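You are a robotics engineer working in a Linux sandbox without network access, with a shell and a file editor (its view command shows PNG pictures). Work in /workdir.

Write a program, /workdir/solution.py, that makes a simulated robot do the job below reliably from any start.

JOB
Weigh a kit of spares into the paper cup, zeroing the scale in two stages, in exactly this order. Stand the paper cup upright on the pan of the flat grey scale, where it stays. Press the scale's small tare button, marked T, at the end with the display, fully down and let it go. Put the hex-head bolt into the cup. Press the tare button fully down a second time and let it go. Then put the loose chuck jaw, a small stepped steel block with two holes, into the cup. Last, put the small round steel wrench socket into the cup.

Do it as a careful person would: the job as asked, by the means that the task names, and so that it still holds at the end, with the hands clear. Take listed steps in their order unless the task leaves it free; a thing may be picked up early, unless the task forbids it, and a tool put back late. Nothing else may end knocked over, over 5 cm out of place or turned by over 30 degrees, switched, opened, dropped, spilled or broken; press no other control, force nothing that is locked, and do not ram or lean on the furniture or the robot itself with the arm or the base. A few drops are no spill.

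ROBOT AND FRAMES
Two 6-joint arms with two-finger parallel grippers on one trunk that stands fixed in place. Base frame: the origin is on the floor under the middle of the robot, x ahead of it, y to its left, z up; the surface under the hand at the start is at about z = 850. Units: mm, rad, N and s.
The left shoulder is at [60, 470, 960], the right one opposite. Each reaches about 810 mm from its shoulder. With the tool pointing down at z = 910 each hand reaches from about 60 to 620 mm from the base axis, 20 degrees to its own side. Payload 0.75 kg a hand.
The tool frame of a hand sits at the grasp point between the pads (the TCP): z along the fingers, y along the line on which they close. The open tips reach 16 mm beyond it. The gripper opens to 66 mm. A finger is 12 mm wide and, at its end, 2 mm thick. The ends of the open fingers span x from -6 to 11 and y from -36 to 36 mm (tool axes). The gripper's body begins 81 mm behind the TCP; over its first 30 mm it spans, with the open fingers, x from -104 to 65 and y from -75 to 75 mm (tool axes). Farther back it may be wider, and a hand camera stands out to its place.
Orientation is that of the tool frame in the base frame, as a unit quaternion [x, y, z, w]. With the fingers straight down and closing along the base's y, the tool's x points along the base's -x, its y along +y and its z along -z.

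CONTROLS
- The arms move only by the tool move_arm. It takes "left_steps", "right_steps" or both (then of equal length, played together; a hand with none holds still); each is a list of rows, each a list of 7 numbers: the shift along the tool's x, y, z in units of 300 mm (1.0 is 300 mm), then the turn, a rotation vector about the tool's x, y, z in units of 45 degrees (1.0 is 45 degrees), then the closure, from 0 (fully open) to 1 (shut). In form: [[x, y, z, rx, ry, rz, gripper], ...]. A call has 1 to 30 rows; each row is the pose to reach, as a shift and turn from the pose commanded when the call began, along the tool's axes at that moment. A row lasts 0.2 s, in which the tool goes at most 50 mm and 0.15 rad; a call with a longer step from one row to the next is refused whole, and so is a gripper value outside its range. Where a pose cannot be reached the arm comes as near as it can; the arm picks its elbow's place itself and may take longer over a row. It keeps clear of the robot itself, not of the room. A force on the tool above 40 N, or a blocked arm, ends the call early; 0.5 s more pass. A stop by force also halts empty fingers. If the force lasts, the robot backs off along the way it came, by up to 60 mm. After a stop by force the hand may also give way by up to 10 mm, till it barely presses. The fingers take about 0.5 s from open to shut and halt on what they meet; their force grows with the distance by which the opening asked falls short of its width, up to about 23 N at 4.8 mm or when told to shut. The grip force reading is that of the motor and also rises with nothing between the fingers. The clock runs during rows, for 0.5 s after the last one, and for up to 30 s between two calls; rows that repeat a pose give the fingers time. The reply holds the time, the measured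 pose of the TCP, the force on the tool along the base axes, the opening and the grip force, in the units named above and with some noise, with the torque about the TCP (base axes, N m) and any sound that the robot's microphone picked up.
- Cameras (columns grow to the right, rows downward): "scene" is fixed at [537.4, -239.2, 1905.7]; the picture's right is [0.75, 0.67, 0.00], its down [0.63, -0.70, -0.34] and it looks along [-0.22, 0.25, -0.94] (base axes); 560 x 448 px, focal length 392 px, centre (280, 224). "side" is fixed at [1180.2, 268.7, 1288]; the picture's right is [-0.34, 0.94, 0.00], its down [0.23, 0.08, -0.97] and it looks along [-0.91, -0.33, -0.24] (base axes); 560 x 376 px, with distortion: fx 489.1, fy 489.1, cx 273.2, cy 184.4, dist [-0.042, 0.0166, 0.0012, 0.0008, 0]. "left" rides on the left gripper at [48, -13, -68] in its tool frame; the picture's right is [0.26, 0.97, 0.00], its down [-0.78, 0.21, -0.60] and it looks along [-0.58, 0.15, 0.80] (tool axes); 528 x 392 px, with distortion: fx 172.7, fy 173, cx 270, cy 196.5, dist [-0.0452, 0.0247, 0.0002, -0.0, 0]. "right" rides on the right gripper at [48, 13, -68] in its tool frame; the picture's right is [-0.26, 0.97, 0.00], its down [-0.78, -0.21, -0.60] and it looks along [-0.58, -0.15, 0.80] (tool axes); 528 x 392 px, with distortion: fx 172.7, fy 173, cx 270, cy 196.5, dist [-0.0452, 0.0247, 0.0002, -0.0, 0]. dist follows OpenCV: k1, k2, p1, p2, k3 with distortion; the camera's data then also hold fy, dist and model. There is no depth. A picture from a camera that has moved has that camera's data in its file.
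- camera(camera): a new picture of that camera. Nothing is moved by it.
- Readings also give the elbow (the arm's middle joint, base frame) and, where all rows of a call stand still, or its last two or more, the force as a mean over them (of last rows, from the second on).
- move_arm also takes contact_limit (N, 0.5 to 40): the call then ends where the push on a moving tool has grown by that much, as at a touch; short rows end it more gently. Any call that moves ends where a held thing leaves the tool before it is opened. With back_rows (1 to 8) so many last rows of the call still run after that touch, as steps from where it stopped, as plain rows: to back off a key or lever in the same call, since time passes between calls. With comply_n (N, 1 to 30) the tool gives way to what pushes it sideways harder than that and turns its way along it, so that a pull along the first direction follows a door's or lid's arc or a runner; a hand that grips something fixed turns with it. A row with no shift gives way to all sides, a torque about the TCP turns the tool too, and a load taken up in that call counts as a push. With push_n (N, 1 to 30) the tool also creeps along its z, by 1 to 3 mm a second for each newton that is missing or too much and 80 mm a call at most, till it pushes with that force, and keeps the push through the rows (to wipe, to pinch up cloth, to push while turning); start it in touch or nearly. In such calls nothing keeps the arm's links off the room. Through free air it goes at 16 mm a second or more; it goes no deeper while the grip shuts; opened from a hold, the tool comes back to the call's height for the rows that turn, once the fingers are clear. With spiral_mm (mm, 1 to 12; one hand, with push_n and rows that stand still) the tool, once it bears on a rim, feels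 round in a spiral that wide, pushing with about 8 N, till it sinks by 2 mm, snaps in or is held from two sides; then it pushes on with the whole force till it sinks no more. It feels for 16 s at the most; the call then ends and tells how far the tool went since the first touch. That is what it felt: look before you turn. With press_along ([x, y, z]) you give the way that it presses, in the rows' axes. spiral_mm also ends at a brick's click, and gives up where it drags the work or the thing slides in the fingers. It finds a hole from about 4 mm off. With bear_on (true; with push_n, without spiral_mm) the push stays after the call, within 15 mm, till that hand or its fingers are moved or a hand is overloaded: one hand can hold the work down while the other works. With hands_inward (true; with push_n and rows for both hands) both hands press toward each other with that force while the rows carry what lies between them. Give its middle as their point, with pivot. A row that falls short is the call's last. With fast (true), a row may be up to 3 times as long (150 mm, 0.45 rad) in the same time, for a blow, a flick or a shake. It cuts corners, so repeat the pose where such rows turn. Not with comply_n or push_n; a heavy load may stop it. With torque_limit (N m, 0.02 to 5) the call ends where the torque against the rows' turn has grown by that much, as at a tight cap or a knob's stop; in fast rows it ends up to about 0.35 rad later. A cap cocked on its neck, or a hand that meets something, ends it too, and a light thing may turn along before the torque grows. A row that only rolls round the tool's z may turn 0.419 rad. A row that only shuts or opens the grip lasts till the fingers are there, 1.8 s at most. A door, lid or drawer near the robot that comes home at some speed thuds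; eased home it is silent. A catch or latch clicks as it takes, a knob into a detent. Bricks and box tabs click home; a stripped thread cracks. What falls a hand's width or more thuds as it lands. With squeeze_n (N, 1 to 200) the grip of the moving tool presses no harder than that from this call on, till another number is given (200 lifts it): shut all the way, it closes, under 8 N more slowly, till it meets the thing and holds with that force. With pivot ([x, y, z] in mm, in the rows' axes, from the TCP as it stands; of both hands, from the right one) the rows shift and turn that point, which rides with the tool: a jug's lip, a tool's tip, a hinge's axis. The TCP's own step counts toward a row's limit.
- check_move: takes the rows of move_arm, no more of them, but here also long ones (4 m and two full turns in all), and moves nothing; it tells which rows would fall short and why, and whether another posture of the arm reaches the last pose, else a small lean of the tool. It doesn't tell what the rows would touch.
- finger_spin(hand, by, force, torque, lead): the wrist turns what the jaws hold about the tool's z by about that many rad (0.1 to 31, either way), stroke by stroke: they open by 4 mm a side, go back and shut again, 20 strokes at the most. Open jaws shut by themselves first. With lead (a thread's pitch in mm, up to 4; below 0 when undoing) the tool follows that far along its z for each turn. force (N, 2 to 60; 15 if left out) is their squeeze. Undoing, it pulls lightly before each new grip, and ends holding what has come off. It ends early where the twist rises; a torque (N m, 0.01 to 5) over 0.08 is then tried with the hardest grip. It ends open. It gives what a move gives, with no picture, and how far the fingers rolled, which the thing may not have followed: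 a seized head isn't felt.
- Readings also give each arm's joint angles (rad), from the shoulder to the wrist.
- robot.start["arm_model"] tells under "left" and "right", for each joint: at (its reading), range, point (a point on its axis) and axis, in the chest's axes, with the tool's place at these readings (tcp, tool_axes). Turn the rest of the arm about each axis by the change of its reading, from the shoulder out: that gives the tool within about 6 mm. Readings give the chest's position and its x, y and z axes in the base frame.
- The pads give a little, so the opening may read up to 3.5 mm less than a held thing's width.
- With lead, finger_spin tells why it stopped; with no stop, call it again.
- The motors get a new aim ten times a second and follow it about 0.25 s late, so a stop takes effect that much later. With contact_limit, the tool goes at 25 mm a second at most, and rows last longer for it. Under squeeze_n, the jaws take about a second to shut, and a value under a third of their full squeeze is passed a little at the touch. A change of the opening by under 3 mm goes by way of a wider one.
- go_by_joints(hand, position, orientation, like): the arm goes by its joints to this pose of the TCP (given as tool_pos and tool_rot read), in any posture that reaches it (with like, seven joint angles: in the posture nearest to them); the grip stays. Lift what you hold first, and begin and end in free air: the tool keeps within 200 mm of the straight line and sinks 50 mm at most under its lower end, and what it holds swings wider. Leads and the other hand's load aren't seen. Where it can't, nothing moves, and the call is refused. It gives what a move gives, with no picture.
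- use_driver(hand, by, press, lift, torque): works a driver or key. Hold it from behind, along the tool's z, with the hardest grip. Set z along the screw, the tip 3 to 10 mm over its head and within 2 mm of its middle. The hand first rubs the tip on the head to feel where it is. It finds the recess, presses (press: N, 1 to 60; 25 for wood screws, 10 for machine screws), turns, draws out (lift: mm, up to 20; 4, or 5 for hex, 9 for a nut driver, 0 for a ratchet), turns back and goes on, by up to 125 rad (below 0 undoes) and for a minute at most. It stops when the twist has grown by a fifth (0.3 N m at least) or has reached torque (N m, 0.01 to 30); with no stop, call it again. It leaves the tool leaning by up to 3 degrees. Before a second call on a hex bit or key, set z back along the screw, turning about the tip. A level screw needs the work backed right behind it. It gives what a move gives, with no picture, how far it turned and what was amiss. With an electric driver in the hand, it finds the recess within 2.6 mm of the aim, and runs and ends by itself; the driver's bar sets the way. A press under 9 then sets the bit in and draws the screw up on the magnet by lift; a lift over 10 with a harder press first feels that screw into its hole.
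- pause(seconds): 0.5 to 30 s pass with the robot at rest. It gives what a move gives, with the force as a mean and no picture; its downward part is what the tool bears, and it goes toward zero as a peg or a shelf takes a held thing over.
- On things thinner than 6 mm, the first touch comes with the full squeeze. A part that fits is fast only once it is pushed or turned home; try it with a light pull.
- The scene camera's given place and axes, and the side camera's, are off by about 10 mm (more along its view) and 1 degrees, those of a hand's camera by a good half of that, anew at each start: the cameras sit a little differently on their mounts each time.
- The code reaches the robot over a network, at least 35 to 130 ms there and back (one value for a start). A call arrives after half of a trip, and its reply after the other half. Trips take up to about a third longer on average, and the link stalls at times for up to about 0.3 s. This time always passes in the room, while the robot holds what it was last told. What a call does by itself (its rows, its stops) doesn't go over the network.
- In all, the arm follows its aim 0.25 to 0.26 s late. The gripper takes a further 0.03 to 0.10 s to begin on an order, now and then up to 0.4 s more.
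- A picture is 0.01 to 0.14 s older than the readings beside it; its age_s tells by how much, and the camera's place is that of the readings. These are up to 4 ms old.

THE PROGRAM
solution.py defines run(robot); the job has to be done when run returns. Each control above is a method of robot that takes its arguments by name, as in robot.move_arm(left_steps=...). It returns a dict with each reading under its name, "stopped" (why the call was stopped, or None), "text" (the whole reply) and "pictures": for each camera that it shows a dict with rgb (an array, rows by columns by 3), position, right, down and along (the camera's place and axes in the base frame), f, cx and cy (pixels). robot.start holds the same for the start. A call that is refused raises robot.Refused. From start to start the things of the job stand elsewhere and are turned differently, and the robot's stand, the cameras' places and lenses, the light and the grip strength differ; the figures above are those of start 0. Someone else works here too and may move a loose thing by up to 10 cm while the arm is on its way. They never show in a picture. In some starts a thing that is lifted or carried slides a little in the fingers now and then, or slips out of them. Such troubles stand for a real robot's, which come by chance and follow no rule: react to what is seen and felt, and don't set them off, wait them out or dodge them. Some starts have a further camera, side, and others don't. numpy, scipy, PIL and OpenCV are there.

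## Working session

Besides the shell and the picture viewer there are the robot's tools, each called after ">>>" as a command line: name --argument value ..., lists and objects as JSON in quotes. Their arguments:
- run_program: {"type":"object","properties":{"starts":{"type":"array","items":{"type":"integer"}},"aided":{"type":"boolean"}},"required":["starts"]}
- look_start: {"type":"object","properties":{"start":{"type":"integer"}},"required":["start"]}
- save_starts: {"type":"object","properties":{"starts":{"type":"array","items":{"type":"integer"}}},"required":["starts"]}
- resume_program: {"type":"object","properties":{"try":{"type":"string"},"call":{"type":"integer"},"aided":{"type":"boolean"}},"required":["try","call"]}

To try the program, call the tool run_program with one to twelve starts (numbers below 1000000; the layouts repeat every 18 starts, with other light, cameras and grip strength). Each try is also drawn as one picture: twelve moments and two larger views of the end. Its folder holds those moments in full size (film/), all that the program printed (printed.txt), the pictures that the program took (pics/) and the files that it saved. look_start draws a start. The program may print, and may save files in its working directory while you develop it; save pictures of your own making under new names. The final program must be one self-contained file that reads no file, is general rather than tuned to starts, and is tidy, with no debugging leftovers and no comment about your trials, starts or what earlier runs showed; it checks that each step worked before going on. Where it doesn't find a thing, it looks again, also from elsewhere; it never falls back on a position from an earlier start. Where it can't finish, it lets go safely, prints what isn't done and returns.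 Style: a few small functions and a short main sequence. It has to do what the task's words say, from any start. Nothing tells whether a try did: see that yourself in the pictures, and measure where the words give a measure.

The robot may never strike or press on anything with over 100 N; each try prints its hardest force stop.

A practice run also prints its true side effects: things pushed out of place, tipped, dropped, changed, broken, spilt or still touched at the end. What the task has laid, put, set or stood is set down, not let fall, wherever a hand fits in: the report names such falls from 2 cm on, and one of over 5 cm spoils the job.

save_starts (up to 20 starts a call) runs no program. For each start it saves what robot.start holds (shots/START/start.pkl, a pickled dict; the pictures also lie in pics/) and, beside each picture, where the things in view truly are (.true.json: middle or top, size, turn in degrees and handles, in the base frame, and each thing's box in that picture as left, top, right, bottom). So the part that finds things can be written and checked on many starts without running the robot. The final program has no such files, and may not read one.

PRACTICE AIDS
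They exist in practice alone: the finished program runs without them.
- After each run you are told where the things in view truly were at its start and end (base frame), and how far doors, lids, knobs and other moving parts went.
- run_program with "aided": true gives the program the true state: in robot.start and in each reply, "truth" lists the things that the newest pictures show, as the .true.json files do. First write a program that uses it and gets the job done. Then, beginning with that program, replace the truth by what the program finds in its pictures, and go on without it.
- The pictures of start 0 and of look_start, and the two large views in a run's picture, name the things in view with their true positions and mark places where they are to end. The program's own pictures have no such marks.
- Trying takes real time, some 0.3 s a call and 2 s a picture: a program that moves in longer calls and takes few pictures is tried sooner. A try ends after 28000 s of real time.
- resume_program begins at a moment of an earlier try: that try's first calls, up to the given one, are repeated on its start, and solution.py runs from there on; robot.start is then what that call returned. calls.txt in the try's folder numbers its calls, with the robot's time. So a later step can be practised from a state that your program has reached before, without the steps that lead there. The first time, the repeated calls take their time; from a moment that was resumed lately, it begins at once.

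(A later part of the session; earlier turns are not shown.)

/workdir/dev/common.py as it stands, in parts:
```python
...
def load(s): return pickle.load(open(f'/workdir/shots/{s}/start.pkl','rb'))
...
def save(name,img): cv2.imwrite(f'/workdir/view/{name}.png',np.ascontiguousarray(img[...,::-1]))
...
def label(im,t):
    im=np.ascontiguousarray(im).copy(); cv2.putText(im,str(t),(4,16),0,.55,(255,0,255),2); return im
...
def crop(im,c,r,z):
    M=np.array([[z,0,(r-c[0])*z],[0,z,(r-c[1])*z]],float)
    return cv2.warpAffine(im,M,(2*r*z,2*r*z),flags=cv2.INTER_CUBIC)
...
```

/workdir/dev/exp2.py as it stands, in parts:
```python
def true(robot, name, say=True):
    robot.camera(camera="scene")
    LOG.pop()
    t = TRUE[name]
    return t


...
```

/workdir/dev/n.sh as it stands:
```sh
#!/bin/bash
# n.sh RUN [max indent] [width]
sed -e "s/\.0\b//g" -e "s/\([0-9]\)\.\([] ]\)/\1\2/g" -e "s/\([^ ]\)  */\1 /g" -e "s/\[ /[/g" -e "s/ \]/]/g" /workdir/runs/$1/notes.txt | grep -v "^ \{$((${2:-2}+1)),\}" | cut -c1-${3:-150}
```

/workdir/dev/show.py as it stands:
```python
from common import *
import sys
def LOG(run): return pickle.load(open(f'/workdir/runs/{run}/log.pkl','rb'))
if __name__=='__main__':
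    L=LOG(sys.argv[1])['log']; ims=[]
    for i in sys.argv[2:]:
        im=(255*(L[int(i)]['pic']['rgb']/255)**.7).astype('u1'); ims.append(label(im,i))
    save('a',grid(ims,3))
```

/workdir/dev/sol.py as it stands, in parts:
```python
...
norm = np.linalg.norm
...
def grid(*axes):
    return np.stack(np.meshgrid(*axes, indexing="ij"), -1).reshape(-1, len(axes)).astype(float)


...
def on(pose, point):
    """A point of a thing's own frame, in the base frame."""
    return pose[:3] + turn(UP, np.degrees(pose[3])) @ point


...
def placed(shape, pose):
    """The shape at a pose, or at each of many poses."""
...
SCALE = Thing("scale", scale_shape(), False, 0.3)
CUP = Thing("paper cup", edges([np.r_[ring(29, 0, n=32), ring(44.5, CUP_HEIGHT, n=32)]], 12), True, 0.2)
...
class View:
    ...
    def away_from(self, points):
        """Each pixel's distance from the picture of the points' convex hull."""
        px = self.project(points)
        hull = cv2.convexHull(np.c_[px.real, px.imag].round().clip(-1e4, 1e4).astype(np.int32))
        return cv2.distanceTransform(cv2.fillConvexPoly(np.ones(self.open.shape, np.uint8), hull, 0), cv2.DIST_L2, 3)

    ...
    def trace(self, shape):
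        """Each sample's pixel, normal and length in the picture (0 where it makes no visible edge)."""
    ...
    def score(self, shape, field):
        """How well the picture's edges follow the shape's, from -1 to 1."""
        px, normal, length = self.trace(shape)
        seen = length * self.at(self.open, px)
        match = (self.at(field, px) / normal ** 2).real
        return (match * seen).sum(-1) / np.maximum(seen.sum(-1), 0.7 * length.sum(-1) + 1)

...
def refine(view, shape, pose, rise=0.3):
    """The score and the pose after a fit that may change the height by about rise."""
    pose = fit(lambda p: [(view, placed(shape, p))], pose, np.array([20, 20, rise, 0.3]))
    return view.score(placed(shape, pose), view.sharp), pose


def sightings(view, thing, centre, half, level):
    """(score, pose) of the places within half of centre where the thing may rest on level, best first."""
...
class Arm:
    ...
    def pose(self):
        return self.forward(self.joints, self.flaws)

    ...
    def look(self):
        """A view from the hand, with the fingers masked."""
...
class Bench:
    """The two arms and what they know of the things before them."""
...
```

```bash
cd /workdir && ls runs && dev/n.sh 009_start21 2 && dev/n.sh 009_start22 2
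```

```text
002_start0
003_start0
003_start3
003_start5
004_start17
005_start0
005_start2
006_start0
007_start2
007_start6
008_start19
008_start20
009_start21
009_start22
  TRUE gauge [537, -658, 893] yaw -90 tilt 0 z [858, 928]
  TRUE gauge [537, -690, 893] yaw -90 tilt 0 z [858, 928]
  TRUE gauge [537, -722, 893] yaw -90 tilt 0 z [858, 928]
  TRUE gauge [537, -626, 893] yaw -90 tilt 0 z [858, 928]
  TRUE gauge [537, -658, 893] yaw -90 tilt 0 z [858, 928]
  see S scale h240 HIT 0.34 [0 0 0] -1 false -0.03 [575 160] off [14.24 8.69 0]
  TRUE gauge [537, -626, 893] yaw -90 tilt 0 z [858, 928]
  TRUE ousing [667, 294, 898] yaw -87 tilt 0 z [854, 942]
  TRUE gauge [537, -658, 893] yaw -90 tilt 0 z [858, 928]
  TRUE gauge [537, -626, 893] yaw -90 tilt 0 z [858, 928]
  TRUE gauge [537, -658, 893] yaw -90 tilt 0 z [858, 928]
  TRUE gauge [537, -626, 893] yaw -90 tilt 0 z [858, 928]
  TRUE gauge [537, -658, 893] yaw -90 tilt 0 z [858, 928]
  TRUE ousing [669, -221, 894] yaw -84 tilt 0 z [850, 938]
  TRUE gauge [537, -626, 893] yaw -90 tilt 0 z [858, 928]
  TRUE gauge [537, -658, 893] yaw -90 tilt 0 z [858, 928]
  TRUE ousing [667, 294, 898] yaw -87 tilt 0 z [854, 942]
  TRUE gauge [537, -626, 893] yaw -90 tilt 0 z [858, 928]
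  TRUE ousing [669, -221, 894] yaw -84 tilt 0 z [850, 938]
  TRUE gauge [537, -658, 893] yaw -90 tilt 0 z [858, 928]
  cal True [0.9 1.5 0.1 -5.1 -0.1 -0.8] [15 -0 9] [-0.2 -0.1 0]
  TRUE ousing [667, 294, 898] yaw -87 tilt 0 z [854, 942]
  cal True [-2.2 1.2 0.2 -1 0.9 2.2] [-5 23 12] [0.3 0.4 0.1]
FIND_SCALE None #24
  TRUE gauge [537, -626, 893] yaw -90 tilt 0 z [858, 928]
  TRUE ousing [649, -400, 894] yaw -114 tilt 0 z [850, 938]
  TRUE gauge [537, -658, 893] yaw -90 tilt 0 z [858, 928]
  TRUE gauge [537, -690, 893] yaw -90 tilt 0 z [858, 928]
  TRUE gauge [537, -754, 893] yaw -90 tilt 0 z [858, 928]
  TRUE ousing [669, -221, 894] yaw -84 tilt 0 z [850, 938]
  TRUE ousing [649, -400, 894] yaw -114 tilt 0 z [850, 938]
  TRUE gauge [537, -626, 893] yaw -90 tilt 0 z [858, 928]
  TRUE gauge [537, -658, 893] yaw -90 tilt 0 z [858, 928]
  TRUE ousing [669, -221, 894] yaw -84 tilt 0 z [850, 938]
  TRUE gauge [537, -626, 893] yaw -90 tilt 0 z [858, 928]
  TRUE gauge [537, -658, 893] yaw -90 tilt 0 z [858, 928]
  TRUE asting [667, 474, 898] yaw -94 tilt 0 z [854, 942]
  TRUE s tray [609, 545, 867] yaw -90 tilt 0 z [850, 885]
  TRUE asting [669, 614, 898] yaw -88 tilt 0 z [854, 942]
  TRUE ousing [667, 294, 898] yaw -87 tilt 0 z [854, 942]
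  TRUE s tray [609, 225, 867] yaw -90 tilt 0 z [850, 885]
  TRUE asting [537, 477, 898] yaw -87 tilt 0 z [854, 942]
  TRUE asting [667, 474, 898] yaw -94 tilt 0 z [854, 942]
  TRUE s tray [609, 545, 867] yaw -90 tilt 0 z [850, 885]
  TRUE asting [669, 614, 898] yaw -88 tilt 0 z [854, 942]
  TRUE asting [537, 477, 898] yaw -87 tilt 0 z [854, 942]
  TRUE s tray [609, 225, 867] yaw -90 tilt 0 z [850, 885]
  TRUE asting [667, 474, 898] yaw -94 tilt 0 z [854, 942]
  TRUE s tray [609, 545, 867] yaw -90 tilt 0 z [850, 885]
  TRUE s tray [609, 225, 867] yaw -90 tilt 0 z [850, 885]
  TRUE gauge [537, -626, 893] yaw -90 tilt 0 z [858, 928]
SURVEY 0
  TRUE asting [537, 477, 898] yaw -87 tilt 0 z [854, 942]
  see 19 er cup h130 HIT 0.56 [-2.7 -3.6 0.1] -175 false 0.03 [289 203]
  TRUE s tray [609, 545, 867] yaw -90 tilt 0 z [850, 885]
  TRUE asting [667, 474, 898] yaw -94 tilt 0 z [854, 942]
  TRUE asting [669, 614, 898] yaw -88 tilt 0 z [854, 942]
  see 20 er cup h20 HIT 0.31 [2.3 -2.6 0.2] -176
  grip 0 -> 2.4 #51
  grip 40 -> 40.3 #58
  !! #59 ['left hand out of reach, approached as far as the arm can: row 6 (row 6: the arm is stretched; short by 5 mm and 0 rad)']
CARRY_CUP None #59
  TRUE er cup [360, 9, 924] yaw 150 tilt 0 z [868, 980]
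  TRUE s tray [609, 225, 867] yaw -90 tilt 0 z [850, 885]
  see 21 er cup h45 HIT 0.30 [-8.7 11 -0] -143 false 0.26 [347 31]
STAND_CUP None #61
  TRUE asting [537, 477, 898] yaw -87 tilt 0 z [854, 942]
  grip 0 -> 0 #65
  !! #71 ['heard: click']
PUSH True #74
PRESS_TARE None #75
  TRUE ousing [669, -221, 894] yaw -84 tilt 0 z [850, 938]
  TRUE ousing [649, -400, 894] yaw -114 tilt 0 z [850, 938]
  see 23 bolt h130 HIT 0.52 [-7.8 -6.9 -0] 5 false 0.06 [554 -216]
  !! #79 ['right hand out of reach, approached as far as the arm can: row 11 (row 11: the arm is stretched; short by 3 mm and 0.052 rad)']
  TRUE ousing [669, -221, 894] yaw -84 tilt 0 z [850, 938]
  TRUE ousing [649, -400, 894] yaw -114 tilt 0 z [850, 938]
  see 24 bolt h20 HIT 0.58 [-10.3 -9.8 -0] 1
  grip 0 -> 8.3 #87
PICK ['bolt'] True #90
  TRUE bolt [351, 15, 1032] yaw -124 tilt 12 z [1017, 1047]
  TRUE ousing [669, -221, 894] yaw -84 tilt 0 z [850, 938]
  TRUE ousing [667, 294, 898] yaw -87 tilt 0 z [854, 942]
  see 25 er cup h45 HIT 0.58 [-2.1 -0.2 -0] -146 false -0.12 [335 25]
  grip 13 -> 13.3 #100
  grip 44 -> 44.4 #102
DROP_IN ['bolt'] True #104
  TRUE bolt [359, 8, 892] yaw -123 tilt 5 z [881, 903]
  see 26 er cup h45 HIT 0.38 [1.2 4.7 -0] -151 false -0.01 [355 -20]
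PUT_IN ['bolt'] None #106
  grip 0 -> 0 #111
  !! #115 ['heard: click']
PUSH True #118
PRESS_TARE None #119
  TRUE ousing [669, -221, 894] yaw -84 tilt 0 z [850, 938]
  TRUE ousing [649, -400, 894] yaw -114 tilt 0 z [850, 938]
  see 28 ck jaw h130 HIT 0.63 [-8.9 0.8 0] -0 false 0.05 [262 -187]
  TRUE ousing [669, -221, 894] yaw -84 tilt 0 z [850, 938]
  TRUE ousing [649, -400, 894] yaw -114 tilt 0 z [850, 938]
  see 29 ck jaw h20 HIT 0.58 [-9.8 -1.8 0.1] -2
  grip 0 -> 20.2 #131
PICK ['chuck jaw'] True #135
  TRUE ck jaw [362, 12, 1031] yaw -123 tilt 3 z [1012, 1051]
  TRUE ousing [669, -221, 894] yaw -84 tilt 0 z [850, 938]
  TRUE ousing [667, 294, 898] yaw -87 tilt 0 z [854, 942]
  see 30 er cup h45 HIT 0.44 [-1.8 0.2 0] -150 false -0.17 [381 38]
  grip 25 -> 25.3 #144
  grip 44 -> 44.4 #146
DROP_IN ['chuck jaw'] True #148
  TRUE bolt [360, 9, 889] yaw -122 tilt 4 z [879, 900]
  TRUE ck jaw [358, 5, 912] yaw -122 tilt 12 z [889, 935]
  TRUE ousing [669, -221, 894] yaw -84 tilt 0 z [850, 938]
  see 31 er cup h45 HIT 0.35 [0.5 4.7 -0] -161 false -0.02 [357 -20]
PUT_IN ['chuck jaw'] None #150
  TRUE ousing [667, 294, 898] yaw -87 tilt 0 z [854, 942]
  see 32 socket h130 false 0.71 [314 136]
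  see 33 socket h20 false 0.75 [317 134]
  grip 0 -> 0 #162
PICK ['socket'] False #165
  see 34 socket h130 false 0.74 [315 135]
  see 35 socket h20 false 0.22 [316 132]
PICK ['socket'] False #173
  see 36 socket h130 false 0.77 [315 136]
  see 37 socket h20 false 0.33 [316 133]
PICK ['socket'] False #181
  TRUE ousing [669, -221, 894] yaw -84 tilt 0 z [850, 938]
  TRUE ousing [649, -400, 894] yaw -114 tilt 0 z [850, 938]
  see 38 socket h130 HIT 0.77 [-13.4 -2.9 -0] -71 false -0.04 [536 -107]
  TRUE ousing [669, -221, 894] yaw -84 tilt 0 z [850, 938]
  TRUE ousing [649, -400, 894] yaw -114 tilt 0 z [850, 938]
  see 39 socket h20 HIT 0.57 [-13.9 -4.4 -0] -91 false -0.18 [421 -214]
  grip 0 -> 21.9 #192
PICK ['socket'] True #195
  TRUE socket [357, 8, 1031] yaw 119 tilt 15 z [1013, 1049]
  TRUE ousing [669, -221, 894] yaw -84 tilt 0 z [850, 938]
  TRUE ousing [667, 294, 898] yaw -87 tilt 0 z [854, 942]
  see 40 er cup h45 HIT 0.47 [-2.3 0.5 -0] -147
  grip 27 -> 24.8 #205
  grip 44 -> 43.9 #207
DROP_IN ['socket'] True #209
  TRUE socket [345, -5, 930] yaw 117 tilt 11 z [913, 947]
  TRUE ousing [669, -221, 894] yaw -84 tilt 0 z [850, 938]
  see 41 er cup h45 HIT 0.41 [0.6 5.7 0] -147 false -0.03 [324 -18]
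PUT_IN ['socket'] None #211
real 614 cpu 94
  see S scale h240 HIT 0.62 [0 0 -0.1] 0 false -0.02 [395 22] off [10.25 6.19 0]
  cal True [-0.4 0.8 -0.2 0.1 -0.7 0.9] [6 -2 11] [-0.3 0 -0]
  TRUE ousing [717, -271, 894] yaw -84 tilt 0 z [850, 938]
  TRUE ousing [715, 244, 898] yaw -87 tilt 0 z [854, 942]
  cal True [-2.7 0.9 -0.4 1.3 -0.3 3.4] [-9 22 12] [0 -0.3 0.1]
FIND_SCALE None #24
  TRUE ousing [697, -450, 894] yaw -114 tilt 0 z [850, 938]
  TRUE gauge [585, -708, 893] yaw -90 tilt 0 z [858, 928]
  TRUE gauge [585, -740, 893] yaw -90 tilt 0 z [858, 928]
  TRUE ousing [717, -271, 894] yaw -84 tilt 0 z [850, 938]
  TRUE gauge [585, -772, 893] yaw -90 tilt 0 z [858, 928]
  TRUE ousing [697, -450, 894] yaw -114 tilt 0 z [850, 938]
  TRUE ousing [717, -271, 894] yaw -84 tilt 0 z [850, 938]
  TRUE ousing [697, -450, 894] yaw -114 tilt 0 z [850, 938]
  TRUE s tray [657, 495, 867] yaw -90 tilt 0 z [850, 885]
  TRUE asting [715, 424, 898] yaw -94 tilt 0 z [854, 942]
  TRUE asting [717, 564, 898] yaw -88 tilt 0 z [854, 942]
  TRUE ousing [715, 244, 898] yaw -87 tilt 0 z [854, 942]
  TRUE s tray [657, 175, 867] yaw -90 tilt 0 z [850, 885]
  TRUE asting [585, 427, 898] yaw -87 tilt 0 z [854, 942]
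  TRUE asting [715, 424, 898] yaw -94 tilt 0 z [854, 942]
  TRUE s tray [657, 495, 867] yaw -90 tilt 0 z [850, 885]
  TRUE asting [717, 564, 898] yaw -88 tilt 0 z [854, 942]
  TRUE asting [585, 427, 898] yaw -87 tilt 0 z [854, 942]
  TRUE s tray [657, 175, 867] yaw -90 tilt 0 z [850, 885]
  TRUE s tray [657, 495, 867] yaw -90 tilt 0 z [850, 885]
  TRUE asting [715, 424, 898] yaw -94 tilt 0 z [854, 942]
  TRUE s tray [657, 175, 867] yaw -90 tilt 0 z [850, 885]
SURVEY 0
  TRUE asting [585, 427, 898] yaw -87 tilt 0 z [854, 942]
  see 19 er cup h130 HIT 0.46 [-0.6 -5.8 0.2] -51 false 0.00 [465 151]
  TRUE asting [715, 424, 898] yaw -94 tilt 0 z [854, 942]
  TRUE s tray [657, 495, 867] yaw -90 tilt 0 z [850, 885]
  TRUE asting [717, 564, 898] yaw -88 tilt 0 z [854, 942]
  see 20 er cup h20 HIT 0.30 [-3.4 -6.1 0.2] -53
  grip 0 -> 3.4 #51
  grip 40 -> 40.5 #59
CARRY_CUP None #61
  TRUE er cup [407, -27, 924] yaw 41 tilt 0 z [868, 980]
  TRUE s tray [657, 175, 867] yaw -90 tilt 0 z [850, 885]
  see 21 er cup h45 HIT 0.59 [1.1 -2.3 0.1] -40 false 0.10 [363 -1]
STAND_CUP None #63
  TRUE asting [585, 427, 898] yaw -87 tilt 0 z [854, 942]
  grip 0 -> 0 #67
  !! #71 ['heard: click']
PUSH True #74
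PRESS_TARE None #75
  TRUE ousing [697, -450, 894] yaw -114 tilt 0 z [850, 938]
  TRUE ousing [717, -271, 894] yaw -84 tilt 0 z [850, 938]
  TRUE gauge [585, -676, 893] yaw -90 tilt 0 z [858, 928]
  TRUE gauge [585, -708, 893] yaw -90 tilt 0 z [858, 928]
  see 23 bolt h130 HIT 0.53 [-13.2 -0.9 0] 1 false 0.11 [438 -311]
  TRUE ousing [697, -450, 894] yaw -114 tilt 0 z [850, 938]
  TRUE ousing [717, -271, 894] yaw -84 tilt 0 z [850, 938]
  TRUE gauge [585, -676, 893] yaw -90 tilt 0 z [858, 928]
  TRUE gauge [585, -708, 893] yaw -90 tilt 0 z [858, 928]
  TRUE gauge [585, -740, 893] yaw -90 tilt 0 z [858, 928]
  see 24 bolt h20 HIT 0.42 [-14.8 -0.8 0.1] 1 false 0.17 [441 -320]
  !! #86 stopped in row 1 (right hand): the force on the tool passed its limit at 40 N (the readings are from after the stop); the commanded pose is n
  grip 0 -> 8.3 #86
PICK ['bolt'] True #88
  TRUE bolt [405, -32, 1028] yaw -131 tilt 14 z [1013, 1044]
  TRUE ousing [715, 244, 898] yaw -87 tilt 0 z [854, 942]
  see 25 er cup h45 HIT 0.27 [-1.2 0.4 0.2] -41 false -0.04 [390 -7]
  grip 13 -> 13.4 #97
  grip 44 -> 44.4 #99
DROP_IN ['bolt'] True #101
  TRUE bolt [405, -28, 892] yaw -128 tilt 5 z [881, 903]
  see 26 er cup h45 HIT 0.32 [0.9 2.7 0] -40 false -0.03 [372 -65]
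PUT_IN ['bolt'] None #103
  grip 0 -> 0 #108
  !! #112 ['heard: click']
PUSH True #115
PRESS_TARE None #116
  see 28 ck jaw h130 HIT 0.33 [-4.4 6.5 0] -1 false 0.03 [285 -157]
  TRUE ousing [697, -450, 894] yaw -114 tilt 0 z [850, 938]
  TRUE ousing [717, -271, 894] yaw -84 tilt 0 z [850, 938]
  TRUE gauge [585, -804, 893] yaw -90 tilt 0 z [858, 928]
  TRUE ousing [697, -450, 894] yaw -114 tilt 0 z [850, 938]
  TRUE ousing [717, -271, 894] yaw -84 tilt 0 z [850, 938]
  TRUE ousing [697, -450, 894] yaw -114 tilt 0 z [850, 938]
  TRUE s tray [657, 495, 867] yaw -90 tilt 0 z [850, 885]
  TRUE asting [715, 424, 898] yaw -94 tilt 0 z [854, 942]
  TRUE asting [717, 564, 898] yaw -88 tilt 0 z [854, 942]
  TRUE ousing [715, 244, 898] yaw -87 tilt 0 z [854, 942]
  TRUE s tray [657, 175, 867] yaw -90 tilt 0 z [850, 885]
  TRUE asting [585, 427, 898] yaw -87 tilt 0 z [854, 942]
  TRUE asting [715, 424, 898] yaw -94 tilt 0 z [854, 942]
  TRUE s tray [657, 495, 867] yaw -90 tilt 0 z [850, 885]
  TRUE asting [717, 564, 898] yaw -88 tilt 0 z [854, 942]
  TRUE asting [585, 427, 898] yaw -87 tilt 0 z [854, 942]
  TRUE s tray [657, 175, 867] yaw -90 tilt 0 z [850, 885]
  TRUE s tray [657, 495, 867] yaw -90 tilt 0 z [850, 885]
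  TRUE asting [715, 424, 898] yaw -94 tilt 0 z [854, 942]
  TRUE s tray [657, 175, 867] yaw -90 tilt 0 z [850, 885]
SURVEY 0
  TRUE asting [585, 427, 898] yaw -87 tilt 0 z [854, 942]
  see 37 ck jaw h130 HIT 0.37 [-3.7 6.2 0] 0 false 0.05 [286 -169]
  see 38 ck jaw h20 HIT 0.41 [-1.6 4 0.1] 2 false -0.33 [284 -73]
  grip 0 -> 20.4 #148
PICK ['chuck jaw'] True #152
  TRUE ck jaw [409, -35, 1030] yaw -130 tilt 4 z [1010, 1050]
  TRUE ousing [717, -271, 894] yaw -84 tilt 0 z [850, 938]
  TRUE ousing [715, 244, 898] yaw -87 tilt 0 z [854, 942]
  see 39 er cup h45 HIT 0.43 [-0.3 0.7 0.1] -41 false -0.10 [393 -55]
  grip 25 -> 25.3 #160
  grip 44 -> 44.4 #162
DROP_IN ['chuck jaw'] True #163
  TRUE ck jaw [402, -34, 914] yaw -132 tilt 10 z [892, 937]
  see 40 er cup h45 HIT 0.28 [-0.9 3.4 0.1] -41 false -0.09 [371 -68]
PUT_IN ['chuck jaw'] None #165
  TRUE ousing [717, -271, 894] yaw -84 tilt 0 z [850, 938]
  TRUE ousing [697, -450, 894] yaw -114 tilt 0 z [850, 938]
  see 41 socket h130 HIT 0.81 [-10.4 -3.1 -0] 42 false -0.17 [521 -114]
  TRUE ousing [717, -271, 894] yaw -84 tilt 0 z [850, 938]
  TRUE ousing [697, -450, 894] yaw -114 tilt 0 z [850, 938]
  TRUE gauge [585, -676, 893] yaw -90 tilt 0 z [858, 928]
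  see 42 socket h20 HIT 0.66 [-9.7 -2.4 -0] 43 false -0.14 [471 -265]
  grip 0 -> 20.6 #175
PICK ['socket'] True #178
  TRUE socket [399, -33, 1032] yaw -6 tilt 17 z [1014, 1050]
  TRUE ousing [717, -271, 894] yaw -84 tilt 0 z [850, 938]
  TRUE ousing [715, 244, 898] yaw -87 tilt 0 z [854, 942]
  see 43 er cup h45 HIT 0.35 [-1.4 -0.4 0.2] -41 false -0.04 [378 -17]
  grip 25 -> 25.2 #187
  grip 44 -> 44.2 #189
DROP_IN ['socket'] True #191
  TRUE socket [399, -36, 935] yaw -8 tilt 10 z [919, 951]
  see 44 er cup h45 HIT 0.27 [-3.9 -0.8 -0] -51 false 0.00 [372 -65]
PUT_IN ['socket'] None #193
real 614 cpu 124
```

```bash
cd /workdir/dev && cat > ev.py <<'E'
from show import *
import sol as C, sys, importlib
from multiprocessing import Pool
NAMES={'paper cup':C.CUP,'bolt':C.BOLT,'spare chuck jaw':C.JAW,'socket':C.SOCKET}
class Rb: pass
def mk(D):
    rb=Rb(); rb.start=D['start']; return C.Bench(rb)
def mkview(b,e):
    a=b.arms[e['cam']=='right']
    a.reading={a.side+'_joint angles':e['joints'],a.side+'_finger_gap':e['gap']}; a.flaws=e['flaws']
    a.robot.camera=lambda camera:{'pictures':{a.side:e['pic']}}; return a,a.look()
def one(args):
    run,i=args
    D=LOG(run); e=D['log'][i]; b=mk(D); off=e['off']
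    b.scale=np.r_[np.add(D['log'][0]['truth']['parts scale']['centre'],off)[:2],850,0]
    a,v=mkview(b,e); tips,ax=a.pose(); h=tips[2]-850; c=tips+ax[:,2]*h/-ax[2,2]; out=[]
    if e['gap']<60 or h<90: return out
    for n,th in NAMES.items():
        t=e['truth'][n]; true=np.add(t['centre'],off)
        for s,p in C.sightings(v,th,c,200,b.level):
            sh=C.placed(th.shape,p); aw=v.away_from(sh[:,0]); band=abs(v.sharp[(aw>3)&(aw<9)&v.open])
            if not len(band): continue
            d=np.linalg.norm(p[:2]-true[:2]); 
            if np.linalg.norm(p[:2]-C.on(b.scale,C.BUTTON)[:2])<25: continue
            out.append((run,i,n,d,v.score(sh,v.sharp),band.mean(),np.median(band),np.linalg.norm(v.position-p[:3]),*(p[:2]-off[:2])))
    return out
if __name__=='__main__':
    jobs=[(r,i) for r in sys.argv[2:] for i,e in enumerate(LOG(r)['log']) if i>10 and e['cam']!='scene']
    with Pool(2) as P: R=sum(P.map(one,jobs),[])
    pickle.dump(R,open(sys.argv[1],'wb')); print(len(jobs),len(R))
E
export OMP_NUM_THREADS=1; time python3 ev.py r1.pkl 009_start21 009_start22
cat > ev2.py <<'E'
import pickle,sys,numpy as np,collections
R=sum([pickle.load(open(f,'rb')) for f in sys.argv[1:]],[])
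np.set_printoptions(suppress=True,linewidth=220,precision=2)
for name,f in (('raw',lambda r:r[4]),('mean',lambda r:r[4]-r[5]),('median',lambda r:r[4]-r[6])):
  print(name)
  for n in ('paper cup','bolt','spare chuck jaw','socket'):
    H=collections.defaultdict(lambda:-1);F=collections.defaultdict(lambda:(-1,))
    for r in R:
        if r[2]!=n: continue
        if r[3]<22: H[r[:2]]=max(H[r[:2]],f(r))
        elif r[3]>40: F[r[:2]]=max(F[r[:2]],(round(f(r),2),r[0][-2:],r[1],int(r[8]),int(r[9])))
    h=np.array(sorted(H.values())); print(' ',n,len(h),'hit pct 10,25,50,90',np.percentile(h,[10,25,50,90]),'false',[(float(x[0]),*x[1:]) for x in sorted(F.values())[::-1][:4]])
E
python3 ev2.py r1.pkl; python3 show.py 009_start22 28 38 25 26 20 44; cp ../view/a.png ../view/b.png
```

```text
65 1939
raw
  paper cup 22 hit pct 10,25,50,90 [0.57 0.67 0.73 0.83] false [(0.55, '21', 15, 524, 474), (0.53, '21', 12, 638, -229), (0.52, '21', 38, 622, -229), (0.51, '21', 11, 607, -399)]
  bolt 13 hit pct 10,25,50,90 [0.3  0.36 0.42 0.61] false [(0.53, '22', 27, 417, 98), (0.52, '22', 35, 538, 513), (0.52, '22', 18, 273, 252), (0.5, '22', 34, 425, 101)]
  spare chuck jaw 14 hit pct 10,25,50,90 [0.34 0.42 0.65 0.74] false [(0.61, '22', 22, 414, 79), (0.58, '21', 18, 368, 137), (0.53, '21', 34, 373, 136), (0.52, '22', 36, 410, 89)]
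  socket 12 hit pct 10,25,50,90 [0.61 0.72 0.74 0.9 ] false [(0.7, '21', 28, 322, -149), (0.65, '21', 26, 343, -120), (0.65, '21', 13, 318, -138), (0.62, '21', 12, 652, -270)]
mean
  paper cup 22 hit pct 10,25,50,90 [0.3  0.32 0.38 0.54] false [(0.17, '22', 41, 677, -274), (0.16, '22', 30, 678, -273), (0.15, '21', 21, 569, -130), (0.15, '21', 12, 638, -229)]
  bolt 13 hit pct 10,25,50,90 [-0.15 -0.13  0.31  0.52] false [(0.31, '22', 22, 542, 37), (0.31, '22', 18, 273, 252), (0.29, '22', 33, 374, 419), (0.28, '22', 20, 414, 81)]
  spare chuck jaw 14 hit pct 10,25,50,90 [-0.13 -0.09  0.34  0.57] false [(0.42, '21', 21, 353, 147), (0.41, '22', 22, 414, 79), (0.37, '21', 18, 368, 137), (0.32, '21', 36, 373, 137)]
  socket 12 hit pct 10,25,50,90 [0.4  0.6  0.65 0.76] false [(0.29, '21', 26, 343, -120), (0.22, '22', 20, 597, 384), (0.21, '21', 28, 322, -149), (0.19, '22', 28, 264, 17)]
median
  paper cup 22 hit pct 10,25,50,90 [0.41 0.43 0.5  0.65] false [(0.35, '21', 12, 638, -229), (0.31, '21', 21, 569, -130), (0.29, '21', 41, 562, -178), (0.28, '22', 30, 678, -273)]
  bolt 13 hit pct 10,25,50,90 [-0.13 -0.1   0.33  0.56] false [(0.45, '22', 18, 273, 252), (0.42, '21', 14, 264, -249), (0.4, '22', 20, 414, 81), (0.4, '21', 27, 363, 150)]
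  spare chuck jaw 14 hit pct 10,25,50,90 [-0.23 -0.08  0.52  0.64] false [(0.47, '22', 22, 414, 79), (0.47, '21', 18, 368, 137), (0.46, '21', 21, 353, 147), (0.43, '22', 34, 425, 96)]
  socket 12 hit pct 10,25,50,90 [0.51 0.66 0.68 0.84] false [(0.45, '21', 26, 343, -120), (0.38, '22', 28, 264, 17), (0.32, '21', 34, 351, 136), (0.31, '21', 32, 350, 138)]
real	3m20.602s
user	6m11.647s
sys	0m2.280s
```

View /workdir/view/b.png

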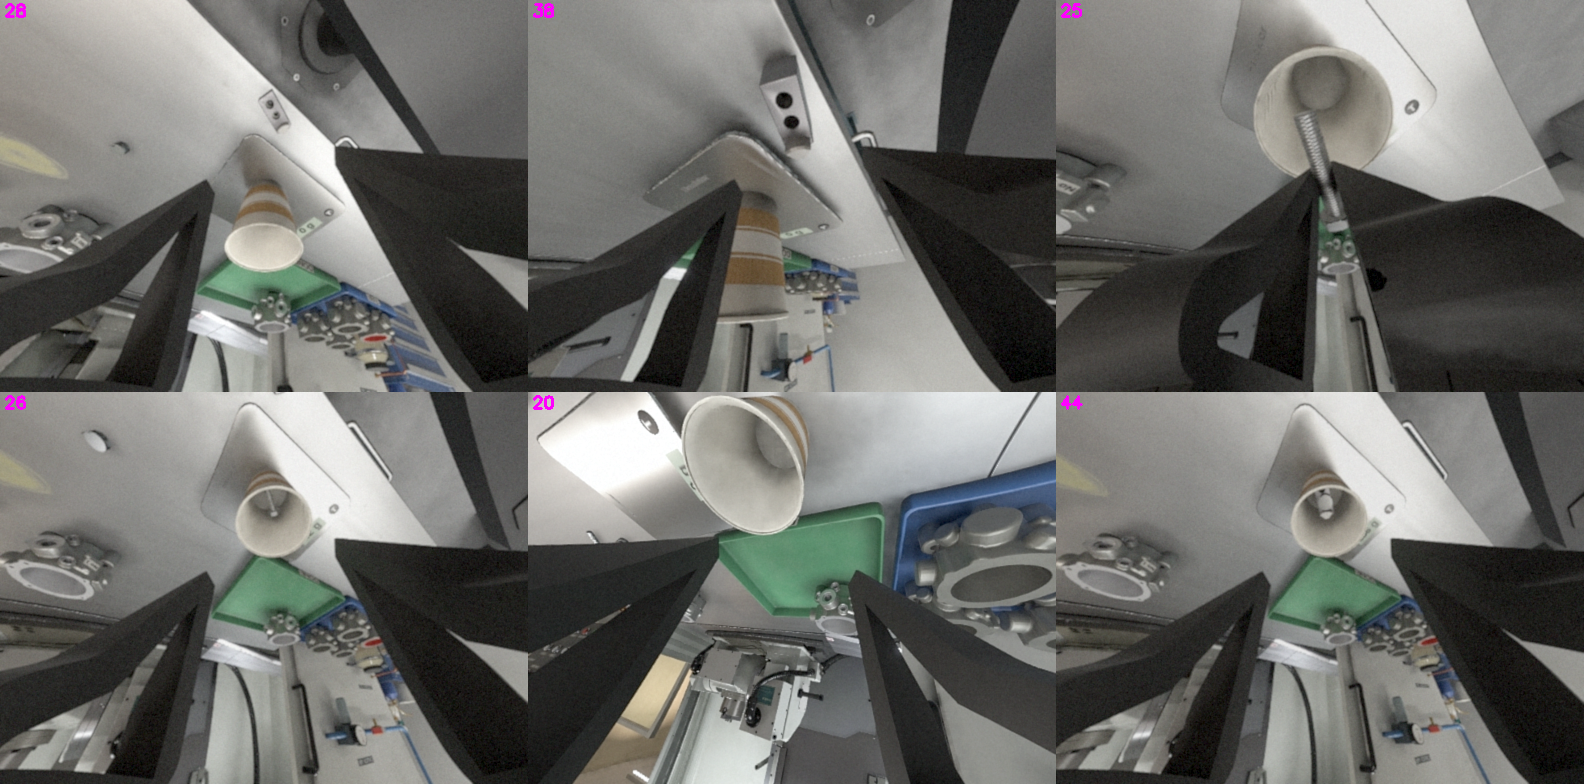

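```bash
cd /workdir/dev && cat > ev2.py <<'E'
import pickle,sys,numpy as np,collections
from show import LOG
R=sum([pickle.load(open(f,'rb')) for f in sys.argv[1:]],[])
np.set_printoptions(suppress=True,linewidth=220,precision=2)
T={r:[e['truth'] for e in LOG(r)['log']] for r in {r[0] for r in R}}
for name,f in (('mean',lambda r:r[4]-r[5]),('0.7mean',lambda r:r[4]-.7*r[5]),('median',lambda r:r[4]-r[6])):
  print(name)
  for n in ('paper cup','bolt','spare chuck jaw','socket'):
    H=collections.defaultdict(lambda:-1);F=collections.defaultdict(lambda:(-1,))
    for r in R:
        if r[2]!=n: continue
        t=T[r[0]][r[1]]; sc=t['parts scale']['centre']
        if n!='paper cup' and abs(r[8]-sc[0])<90 and 60<r[9]-sc[1]<120: continue
        if r[3]<22:
            if r[7]<340 and (n=='paper cup' or t[n]['foot_top_z'][0]==850): H[r[:2]]=max(H[r[:2]],f(r))
        elif r[3]>40: F[r[:2]]=max(F[r[:2]],(round(f(r),2),r[0][-2:],r[1],int(r[8]),int(r[9])))
    h=np.array(sorted(H.values())); print(' ',n[-6:],h[:9],'false',' '.join('%.2f/%s/%d/%d,%d'%x for x in sorted(F.values())[::-1][:5]))
E
python3 ev2.py r1.pkl
```

```text
mean
  er cup [0.27 0.29 0.3  0.3  0.31 0.32 0.32 0.35 0.37] false 0.17/22/41/677,-274 0.16/22/30/678,-273 0.15/21/21/569,-130 0.15/21/12/638,-229 0.12/21/38/622,-229
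  bolt [0.31 0.49 0.51 0.52 0.53 0.53] false 0.31/22/22/542,37 0.31/22/18/273,252 0.29/22/33/374,419 0.26/21/14/264,-249 0.25/21/21/275,56
  ck jaw [0.26 0.34 0.36 0.36 0.37 0.53 0.58 0.59] false 0.24/21/38/438,-221 0.23/21/13/432,-223 0.22/22/41/485,-243 0.22/21/15/362,480 0.21/21/22/471,86
  socket [0.6  0.61 0.64 0.66 0.66 0.67 0.74 0.77 0.81] false 0.29/21/26/343,-120 0.22/22/20/597,384 0.21/21/28/322,-149 0.19/22/28/264,17 0.15/21/12/393,-61
0.7mean
  er cup [0.36 0.36 0.41 0.41 0.42 0.43 0.44 0.44 0.46] false 0.27/21/12/638,-229 0.26/22/41/677,-274 0.25/22/30/678,-273 0.24/21/38/622,-229 0.23/21/21/569,-130
  bolt [0.34 0.51 0.54 0.55 0.55 0.55] false 0.37/22/22/542,37 0.37/22/18/273,252 0.33/22/33/374,419 0.33/21/14/264,-249 0.31/21/21/275,56
  ck jaw [0.28 0.45 0.45 0.46 0.47 0.6  0.62 0.64] false 0.26/21/38/438,-221 0.25/21/22/471,86 0.25/21/15/362,480 0.24/21/13/432,-223 0.23/22/41/485,-243
  socket [0.64 0.64 0.67 0.68 0.69 0.7  0.78 0.81 0.84] false 0.40/21/26/343,-120 0.36/21/28/322,-149 0.31/22/20/597,384 0.29/22/28/264,17 0.25/21/22/482,82
median
  er cup [0.16 0.37 0.41 0.42 0.43 0.43 0.43 0.49 0.49] false 0.35/21/12/638,-229 0.31/21/21/569,-130 0.29/21/41/562,-178 0.28/22/30/678,-273 0.27/22/41/677,-274
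  bolt [0.33 0.51 0.55 0.55 0.56 0.56] false 0.45/22/18/273,252 0.42/21/14/264,-249 0.39/22/33/374,419 0.38/22/31/259,-419 0.38/22/22/542,37
  ck jaw [0.29 0.51 0.54 0.56 0.56 0.62 0.65 0.68] false 0.32/21/34/270,224 0.30/21/15/362,480 0.29/21/36/270,222 0.28/22/40/343,-83 0.26/21/18/479,97
  socket [0.63 0.67 0.67 0.68 0.69 0.72 0.81 0.84 0.85] false 0.45/21/26/343,-120 0.38/22/28/264,17 0.30/22/37/267,15 0.30/21/20/300,479 0.30/21/12/393,-61
```

```bash
cd /workdir && dev/n.sh 009_start22 4 | grep -v TRUE | awk '/see 19/,/see 26/' | cut -c1-120
```

```text
  see 19 er cup h130 HIT 0.46 [-0.6 -5.8 0.2] -51 false 0.00 [465 151]
    l to [427 274 1073] err [-3.3 5.4 3.3] [-0.1 -0.5 0.7] F [-13 4 -9] gap 66 t 95.5 #44
    l to [434 265 1030] err [3.1 -1.1 6] [-0.5 -0.6 0.1] F [3 -0 8] gap 66 t 96.6 #45
  see 20 er cup h20 HIT 0.30 [-3.4 -6.1 0.2] -53
    l to [447 245 995] err [-0.5 1.7 -0.5] [-0.1 0.2 -0.3] F [2 1 8] gap 33 t 98.7 #47
    l to [447 245 975] err [0.9 1.1 -0.4] [0.1 0 -0.1] F [3 -0 7] gap 33 t 99.7 #48
    l to [447 245 957] err [-1.6 -0.8 -0.3] [0 0.1 -0.1] F [3 0 7] gap 33 t 100.7 #49
    l to [447 245 945] err [0.2 -0.7 0.1] [0.1 -0.3 0.3] F [2 -0 7] gap 33 t 101.5 #50
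  grip 0 -> 3.4 #51
    l to [447 245 983] err [-2.1 0.7 -17.8] [0.8 2.1 -0.1] F [-1 0 -9] gap 3.4 t 103.8 #52
    l to [447 245 983] err [0.7 0.9 0.4] [0.2 0.3 -0.1] F [1 -0 -9] gap 3.4 t 104.8 #53
    l to [445 -8 983] err [3.1 -0.2 11.2] [-0.4 -1.9 0.4] F [-20 22 -8] gap 3.4 t 107.9 #54
    l to [445 -8 983] err [-1.1 -2.6 3.1] [0.1 -0.2 -0] F [-18 19 -8] gap 3.4 t 108.7 #55
    l to [445 -8 972] err [-0.1 -1.6 -2.7] [0.1 0.3 -0.1] F [9 -11 6] gap 3.4 t 109.4 #56
    l to [445 -8 962] err [1.8 1.4 -2.7] [0.1 0.5 -0] F [18 -19 12] gap 3.4 t 110.2 #57
    l to [445 -8 962] err [1.3 1.5 -2.7] [0.1 -0 0.1] F [20 -18 11] gap 3.4 t 110.9 #58
  grip 40 -> 40.5 #59
    l to [440 15 1045] err [-0.7 -2.3 -17.5] [1.2 1.1 -0.3] F [-2 2 -10] gap 40.5 t 114.7 #60
    l to [440 15 1045] err [-0.9 -0.2 0.2] [0.1 0.2 -0.2] F [-2 1 -9] gap 40.5 t 115.6 #61
CARRY_CUP None #61
    l to [344 63 1104] err [-0.2 -0.7 10.5] [-1 -1.1 0.1] F [11 -15 10] gap 66 t 117 #62
  see 21 er cup h45 HIT 0.59 [1.1 -2.3 0.1] -40 false 0.10 [363 -1]
STAND_CUP None #63
    plan lean 8 side -0
    l to [378 109 1059] err [-2.7 2.9 10.8] [-0.6 -1.3 -0.4] F [-15 13 -10] gap 66 t 121.9 #64
    l to [370 94 940] err [1.1 1.9 5.4] [-0.5 -0.2 0.7] F [3 -3 6] gap 66 t 123.3 #65
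  grip 0 -> 0 #67
    l to [365 81 910] err [0.8 0 -0.1] [0 0.2 0] F [1 0 4] gap 0 t 126 #68
    l to [365 81 893] err [0.1 -0.1 0.4] [0.4 -0.1 -0] F [3 -2 6] gap 0 t 127 #69
    l to [365 81 885] err [-1 -1.1 -0.1] [0.1 0.1 0.1] F [2 -3 6] gap 0 t 127.8 #70
  !! #71 ['heard: click']
    l to [365 81 873] err [-1.2 -0.9 2] [-0.4 -0.3 -0.1] F [2 -3 8] gap 0 t 128.7 #71
    l to [365 81 873] err [-0.5 -0.8 1.9] [-0.5 -0.2 0.1] F [-11 10 5] gap 0 t 129.5 #72
    l to [365 81 905] err [-1.4 4.7 -18.3] [1.7 1.2 -0.2] F [-7 7 -5] gap 0 t 130.6 #73
    l to [365 81 905] err [1 1.5 -9] [0.9 0.7 0.2] F [-1 1 -9] gap 0 t 131.6 #74
PUSH True #74
    l to [377 106 1039] err [-1.2 -1.2 0.9] [-0.4 0.2 -0.1] F [-1 0 -9] gap 66 t 133.1 #75
PRESS_TARE None #75
    see 11 bolt h200 HIT 0.53 [-18.4 1.9 -0] 3 false 0.15 [432 -313]
    see 12 bolt h200 HIT 0.52 [-11.9 -3.7 0] 1 false 0.07 [467 -107]
    see 13 bolt h200 HIT 0.32 [-11 0.8 -0] -2 false 0.16 [260 -420]
    see 14 bolt h200 HIT 0.24 [-3.1 4.5 -0] -180 false 0.13 [269 -259]
    see 15 bolt h200 false 0.25 [375 418]
    see 16 bolt h200 false 0.16 [490 414]
    see 17 bolt h200 false 0.15 [295 420]
    see 18 bolt h200 false 0.24 [274 248]
    l to [255 417 1151] err [2 7.1 9.3] [-2 -1.4 0] F [9 -1 9] gap 66 t 165.9 #76
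    r to [448 -328 1030] err [-2 -13 5.4] [0.5 -0.3 -1.3] F [-12 -5 -5] gap 66 t 168 #77
  see 23 bolt h130 HIT 0.53 [-13.2 -0.9 0] 1 false 0.11 [438 -311]
    plan lean 0 side 0
    r to [455 -333 1004] err [5.7 0.1 2] [-0.1 -0.6 0.4] F [3 1 5] gap 66 t 172 #79
    r to [455 -333 909] err [-1.1 -0.8 1.8] [-0.2 -0.3 -0.4] F [1 -1 5] gap 66 t 173.1 #80
  see 24 bolt h20 HIT 0.42 [-14.8 -0.8 0.1] 1 false 0.17 [441 -320]
    plan lean 0 side 0
    r to [453 -333 894] err [0.9 -0.8 -1] [-0.2 -0.3 0.1] F [2 -1 6] gap 29.9 t 175.1 #82
    r to [453 -333 879] err [0.3 1.4 -0.5] [0.1 0.2 0.1] F [2 -0 5] gap 29.9 t 175.8 #83
    r to [453 -333 864] err [0.1 1.3 0.7] [0.1 0.1 -0.3] F [2 1 6] gap 29.9 t 176.6 #84
    r to [453 -333 854] err [-0.2 1.2 2.3] [0.1 -0.1 -0.3] F [5 2 18] gap 30.8 t 177.3 #85
  !! #86 stopped in row 1 (right hand): the force on the tool passed its limit at 40 N (the readings are from after the 
  grip 0 -> 8.3 #86
    r to [453 -333 914] err [-2.7 -2.1 -12.8] [-0.7 2.2 0.5] F [1 -0 -8] gap 8.3 t 179.6 #87
    r to [451 -335 1025] err [0.4 0.1 0.5] [0.1 -0.1 0.3] F [2 -1 -8] gap 8.3 t 182 #88
PICK ['bolt'] True #88
    r to [408 -29 1025] err [8.2 0.5 15.2] [0.2 -0.9 0.3] F [-17 -20 -12] gap 8.3 t 185.1 #89
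    r to [408 -29 1025] err [1.5 2.4 -19.9] [-1.8 1 0.3] F [20 24 8] gap 8.3 t 186 #90
    r to [408 -29 1025] err [-1.2 1.5 -2.3] [-0.2 0.2 0.4] F [15 20 6] gap 8.3 t 186.7 #91
  see 25 er cup h45 HIT 0.27 [-1.2 0.4 0.2] -41 false -0.04 [390 -7]
    r to [406 -27 1000] err [-0.3 -2.8 21.4] [1.9 -1.5 -0.3] F [-16 -21 -10] gap 8.3 t 188.5 #93
    r to [406 -27 970] err [-0.1 1.2 3.7] [-0.1 -0.2 -0.4] F [2 2 6] gap 8.3 t 189.8 #94
    r to [406 -27 947] err [-1.5 1.2 -3] [-0.3 0.2 -0.1] F [4 6 4] gap 8.3 t 190.8 #95
    r to [406 -27 937] err [0.2 -0.4 0.1] [-0.3 0.2 -0.1] F [3 5 6] gap 8.3 t 191.5 #96
  grip 13 -> 13.4 #97
    r to [406 -27 970] err [0.1 -0.9 -8.5] [-0.3 0.4 0.3] F [-7 -10 -6] gap 13.4 t 193.8 #98
  grip 44 -> 44.4 #99
    r to [406 -27 1025] err [0.8 1.6 -12.8] [-1 1.2 0.4] F [3 4 -7] gap 44.4 t 195.9 #100
    r to [406 -27 1025] err [0.5 0.7 2.5] [0.2 0 0.1] F [11 13 1] gap 44.4 t 196.7 #101
DROP_IN ['bolt'] True #101
    r to [373 -65 1103] err [-0.6 1 -1.1] [0.4 -0.3 0.2] F [4 5 -3] gap 66 t 198 #102
  see 26 er cup h45 HIT 0.32 [0.9 2.7 0] -40 false -0.03 [372 -65]
```

```bash
cd /workdir/dev && cat > ov.py <<'E'
from ev import *
def draw(v,shape,r=70,z=3,col=(255,0,0)):
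    px,n,d=v.trace(shape); c=px.mean()
    im=crop((255*(v.picture['rgb']/255)**.7).astype('u1'),(c.real,c.imag),r,z)
    for q in px[d>0]: cv2.circle(im,(int(round((q.real-c.real+r)*z)),int(round((q.imag-c.imag+r)*z))),1,col,-1)
    return im
if __name__=='__main__':
    ims=[]
    for arg in sys.argv[1:]:
        run,i,n=arg.split(':'); n=[k for k in NAMES if n in k][0]; th=NAMES[n]
        D=LOG(run); e=D['log'][int(i)]; b=mk(D); off=e['off']
        b.scale=np.r_[np.add(D['log'][0]['truth']['parts scale']['centre'],off)[:2],850,0]
        a,v=mkview(b,e); true=np.add(e['truth'][n]['centre'],off); true[2]=e['truth'][n]['foot_top_z'][0]
        s,p=C.sightings(v,th,true,30,b.level)[0]; print(arg,round(s,2),p[:3]-true)
        ims.append(label(draw(v,C.placed(th.shape,p)),f'{i} {s:.2f}'))
    save('a',grid(ims,3))
E
python3 ov.py 009_start21:21:cup 009_start21:26:cup 009_start22:25:cup 009_start22:21:cup 009_start22:28:jaw 009_start22:24:bolt
```

```text
009_start21:21:cup 0.41 [-9.95 12.89 -0.02]
009_start21:26:cup 0.38 [ 1.18  4.63 -0.01]
009_start22:25:cup 0.28 [-0.75  0.21  0.2 ]
009_start22:21:cup 0.6 [ 0.58 -1.33  0.12]
009_start22:28:jaw 0.37 [-4.43  6.04  0.03]
009_start22:24:bolt 0.43 [-14.73  -0.83   0.13]
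```

View /workdir/view/a.png

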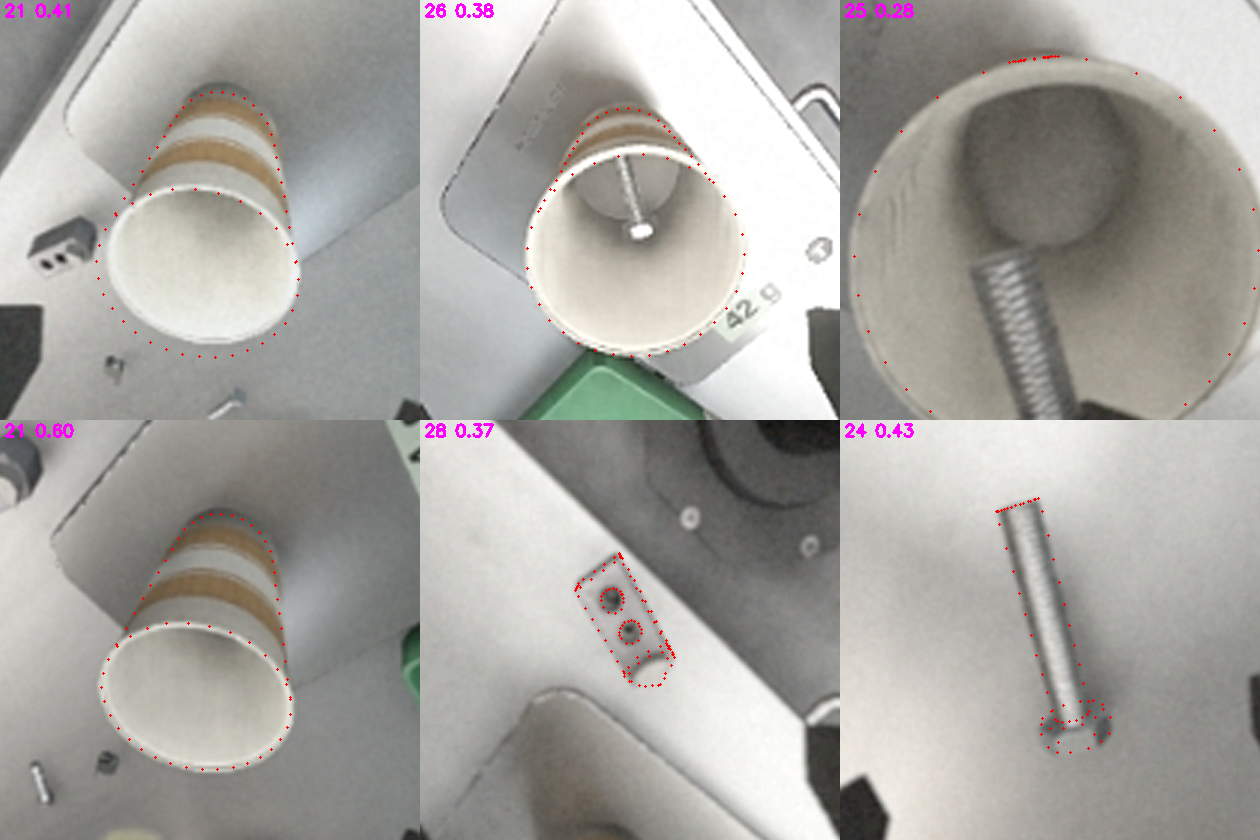

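```bash
cd /workdir/dev && cat > t7.py <<'E'
from ov import *
D=LOG('009_start21'); e=D['log'][21]; b=mk(D); off=e['off']
b.scale=np.r_[np.add(D['log'][0]['truth']['parts scale']['centre'],off)[:2],850,0]
a,v=mkview(b,e); true=np.r_[np.add(e['truth']['paper cup']['centre'],off)[:2],868,0]
print(e['pic'].get('age_s'))
for s,p in C.sightings(v,C.CUP,true,45,b.level): print(round(s,2),round(v.score(C.placed(C.CUP.shape,p),v.sharp),2),p-true)
print(C.refine(v,C.CUP.shape,true)[0],C.refine(v,C.CUP.shape,true)[1]-true,C.refine(v,C.CUP.shape,true,20)[0],C.refine(v,C.CUP.shape,true,20)[1]-true)
s,p=C.refine(v,C.SCALE.shape,b.scale,20); print(s,p-b.scale)
save('a',grid([draw(v,C.placed(C.CUP.shape,true)),draw(v,C.placed(C.SCALE.shape,b.scale),105,2)],2))
E
python3 t7.py; ./n.sh 009_start21 4 | grep -v TRUE | grep -B6 'see 21' | cut -c1-130
```

```text
0.036
0.41 0.56 [-9.95 12.89 -0.02 -0.32]
0.28 0.42 [-15.03  20.05  -0.02  -0.17]
0.27 0.41 [-9.71 22.71 -0.01  0.2 ]
0.27 0.42 [-11.99  24.77  -0.     0.16]
0.24 0.37 [-12.69  18.95   0.01   0.4 ]
0.02 0.18 [-14.89  44.8    0.01   0.03]
-0.04 0.22 [-26.8   23.82   0.02   0.01]
-0.14 0.2 [-47.22  32.77   0.02  -0.01]
-0.19 0.17 [ 7.25 -0.03  0.01  0.04]
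-0.19 0.2 [-7.07 -0.9  -0.01  0.02]
0.32942518912429614 [-4.85  6.3  -0.    0.02] 0.32835359791114055 [-4.85  6.32  1.09  0.02]
0.23758422522018777 [-8.38 -0.3  17.92  0.  ]
    l to [401 27 961] err [-0.1 1.9 -1.5] [-0 0.3 -0.2] F [15 -12 16] gap 2.4 t 104.2 #57
  grip 40 -> 40.3 #58
  !! #59 ['left hand out of reach, approached as far as the arm can: row 6 (row 6: the arm is stretched; short by 5 mm and 0 rad)'
    l to [404 38 1048] err [-0.9 -6.2 -5.9] [-0.5 0.2 1.8] F [-9 9 -4] gap 40.3 t 107.2 #59
CARRY_CUP None #59
    l to [303 99 1104] err [5.6 -2.6 -1] [1.3 -0.3 -1.5] F [9 -11 7] gap 66 t 108.8 #60
  see 21 er cup h45 HIT 0.30 [-8.7 11 -0] -143 false 0.26 [347 31]
```

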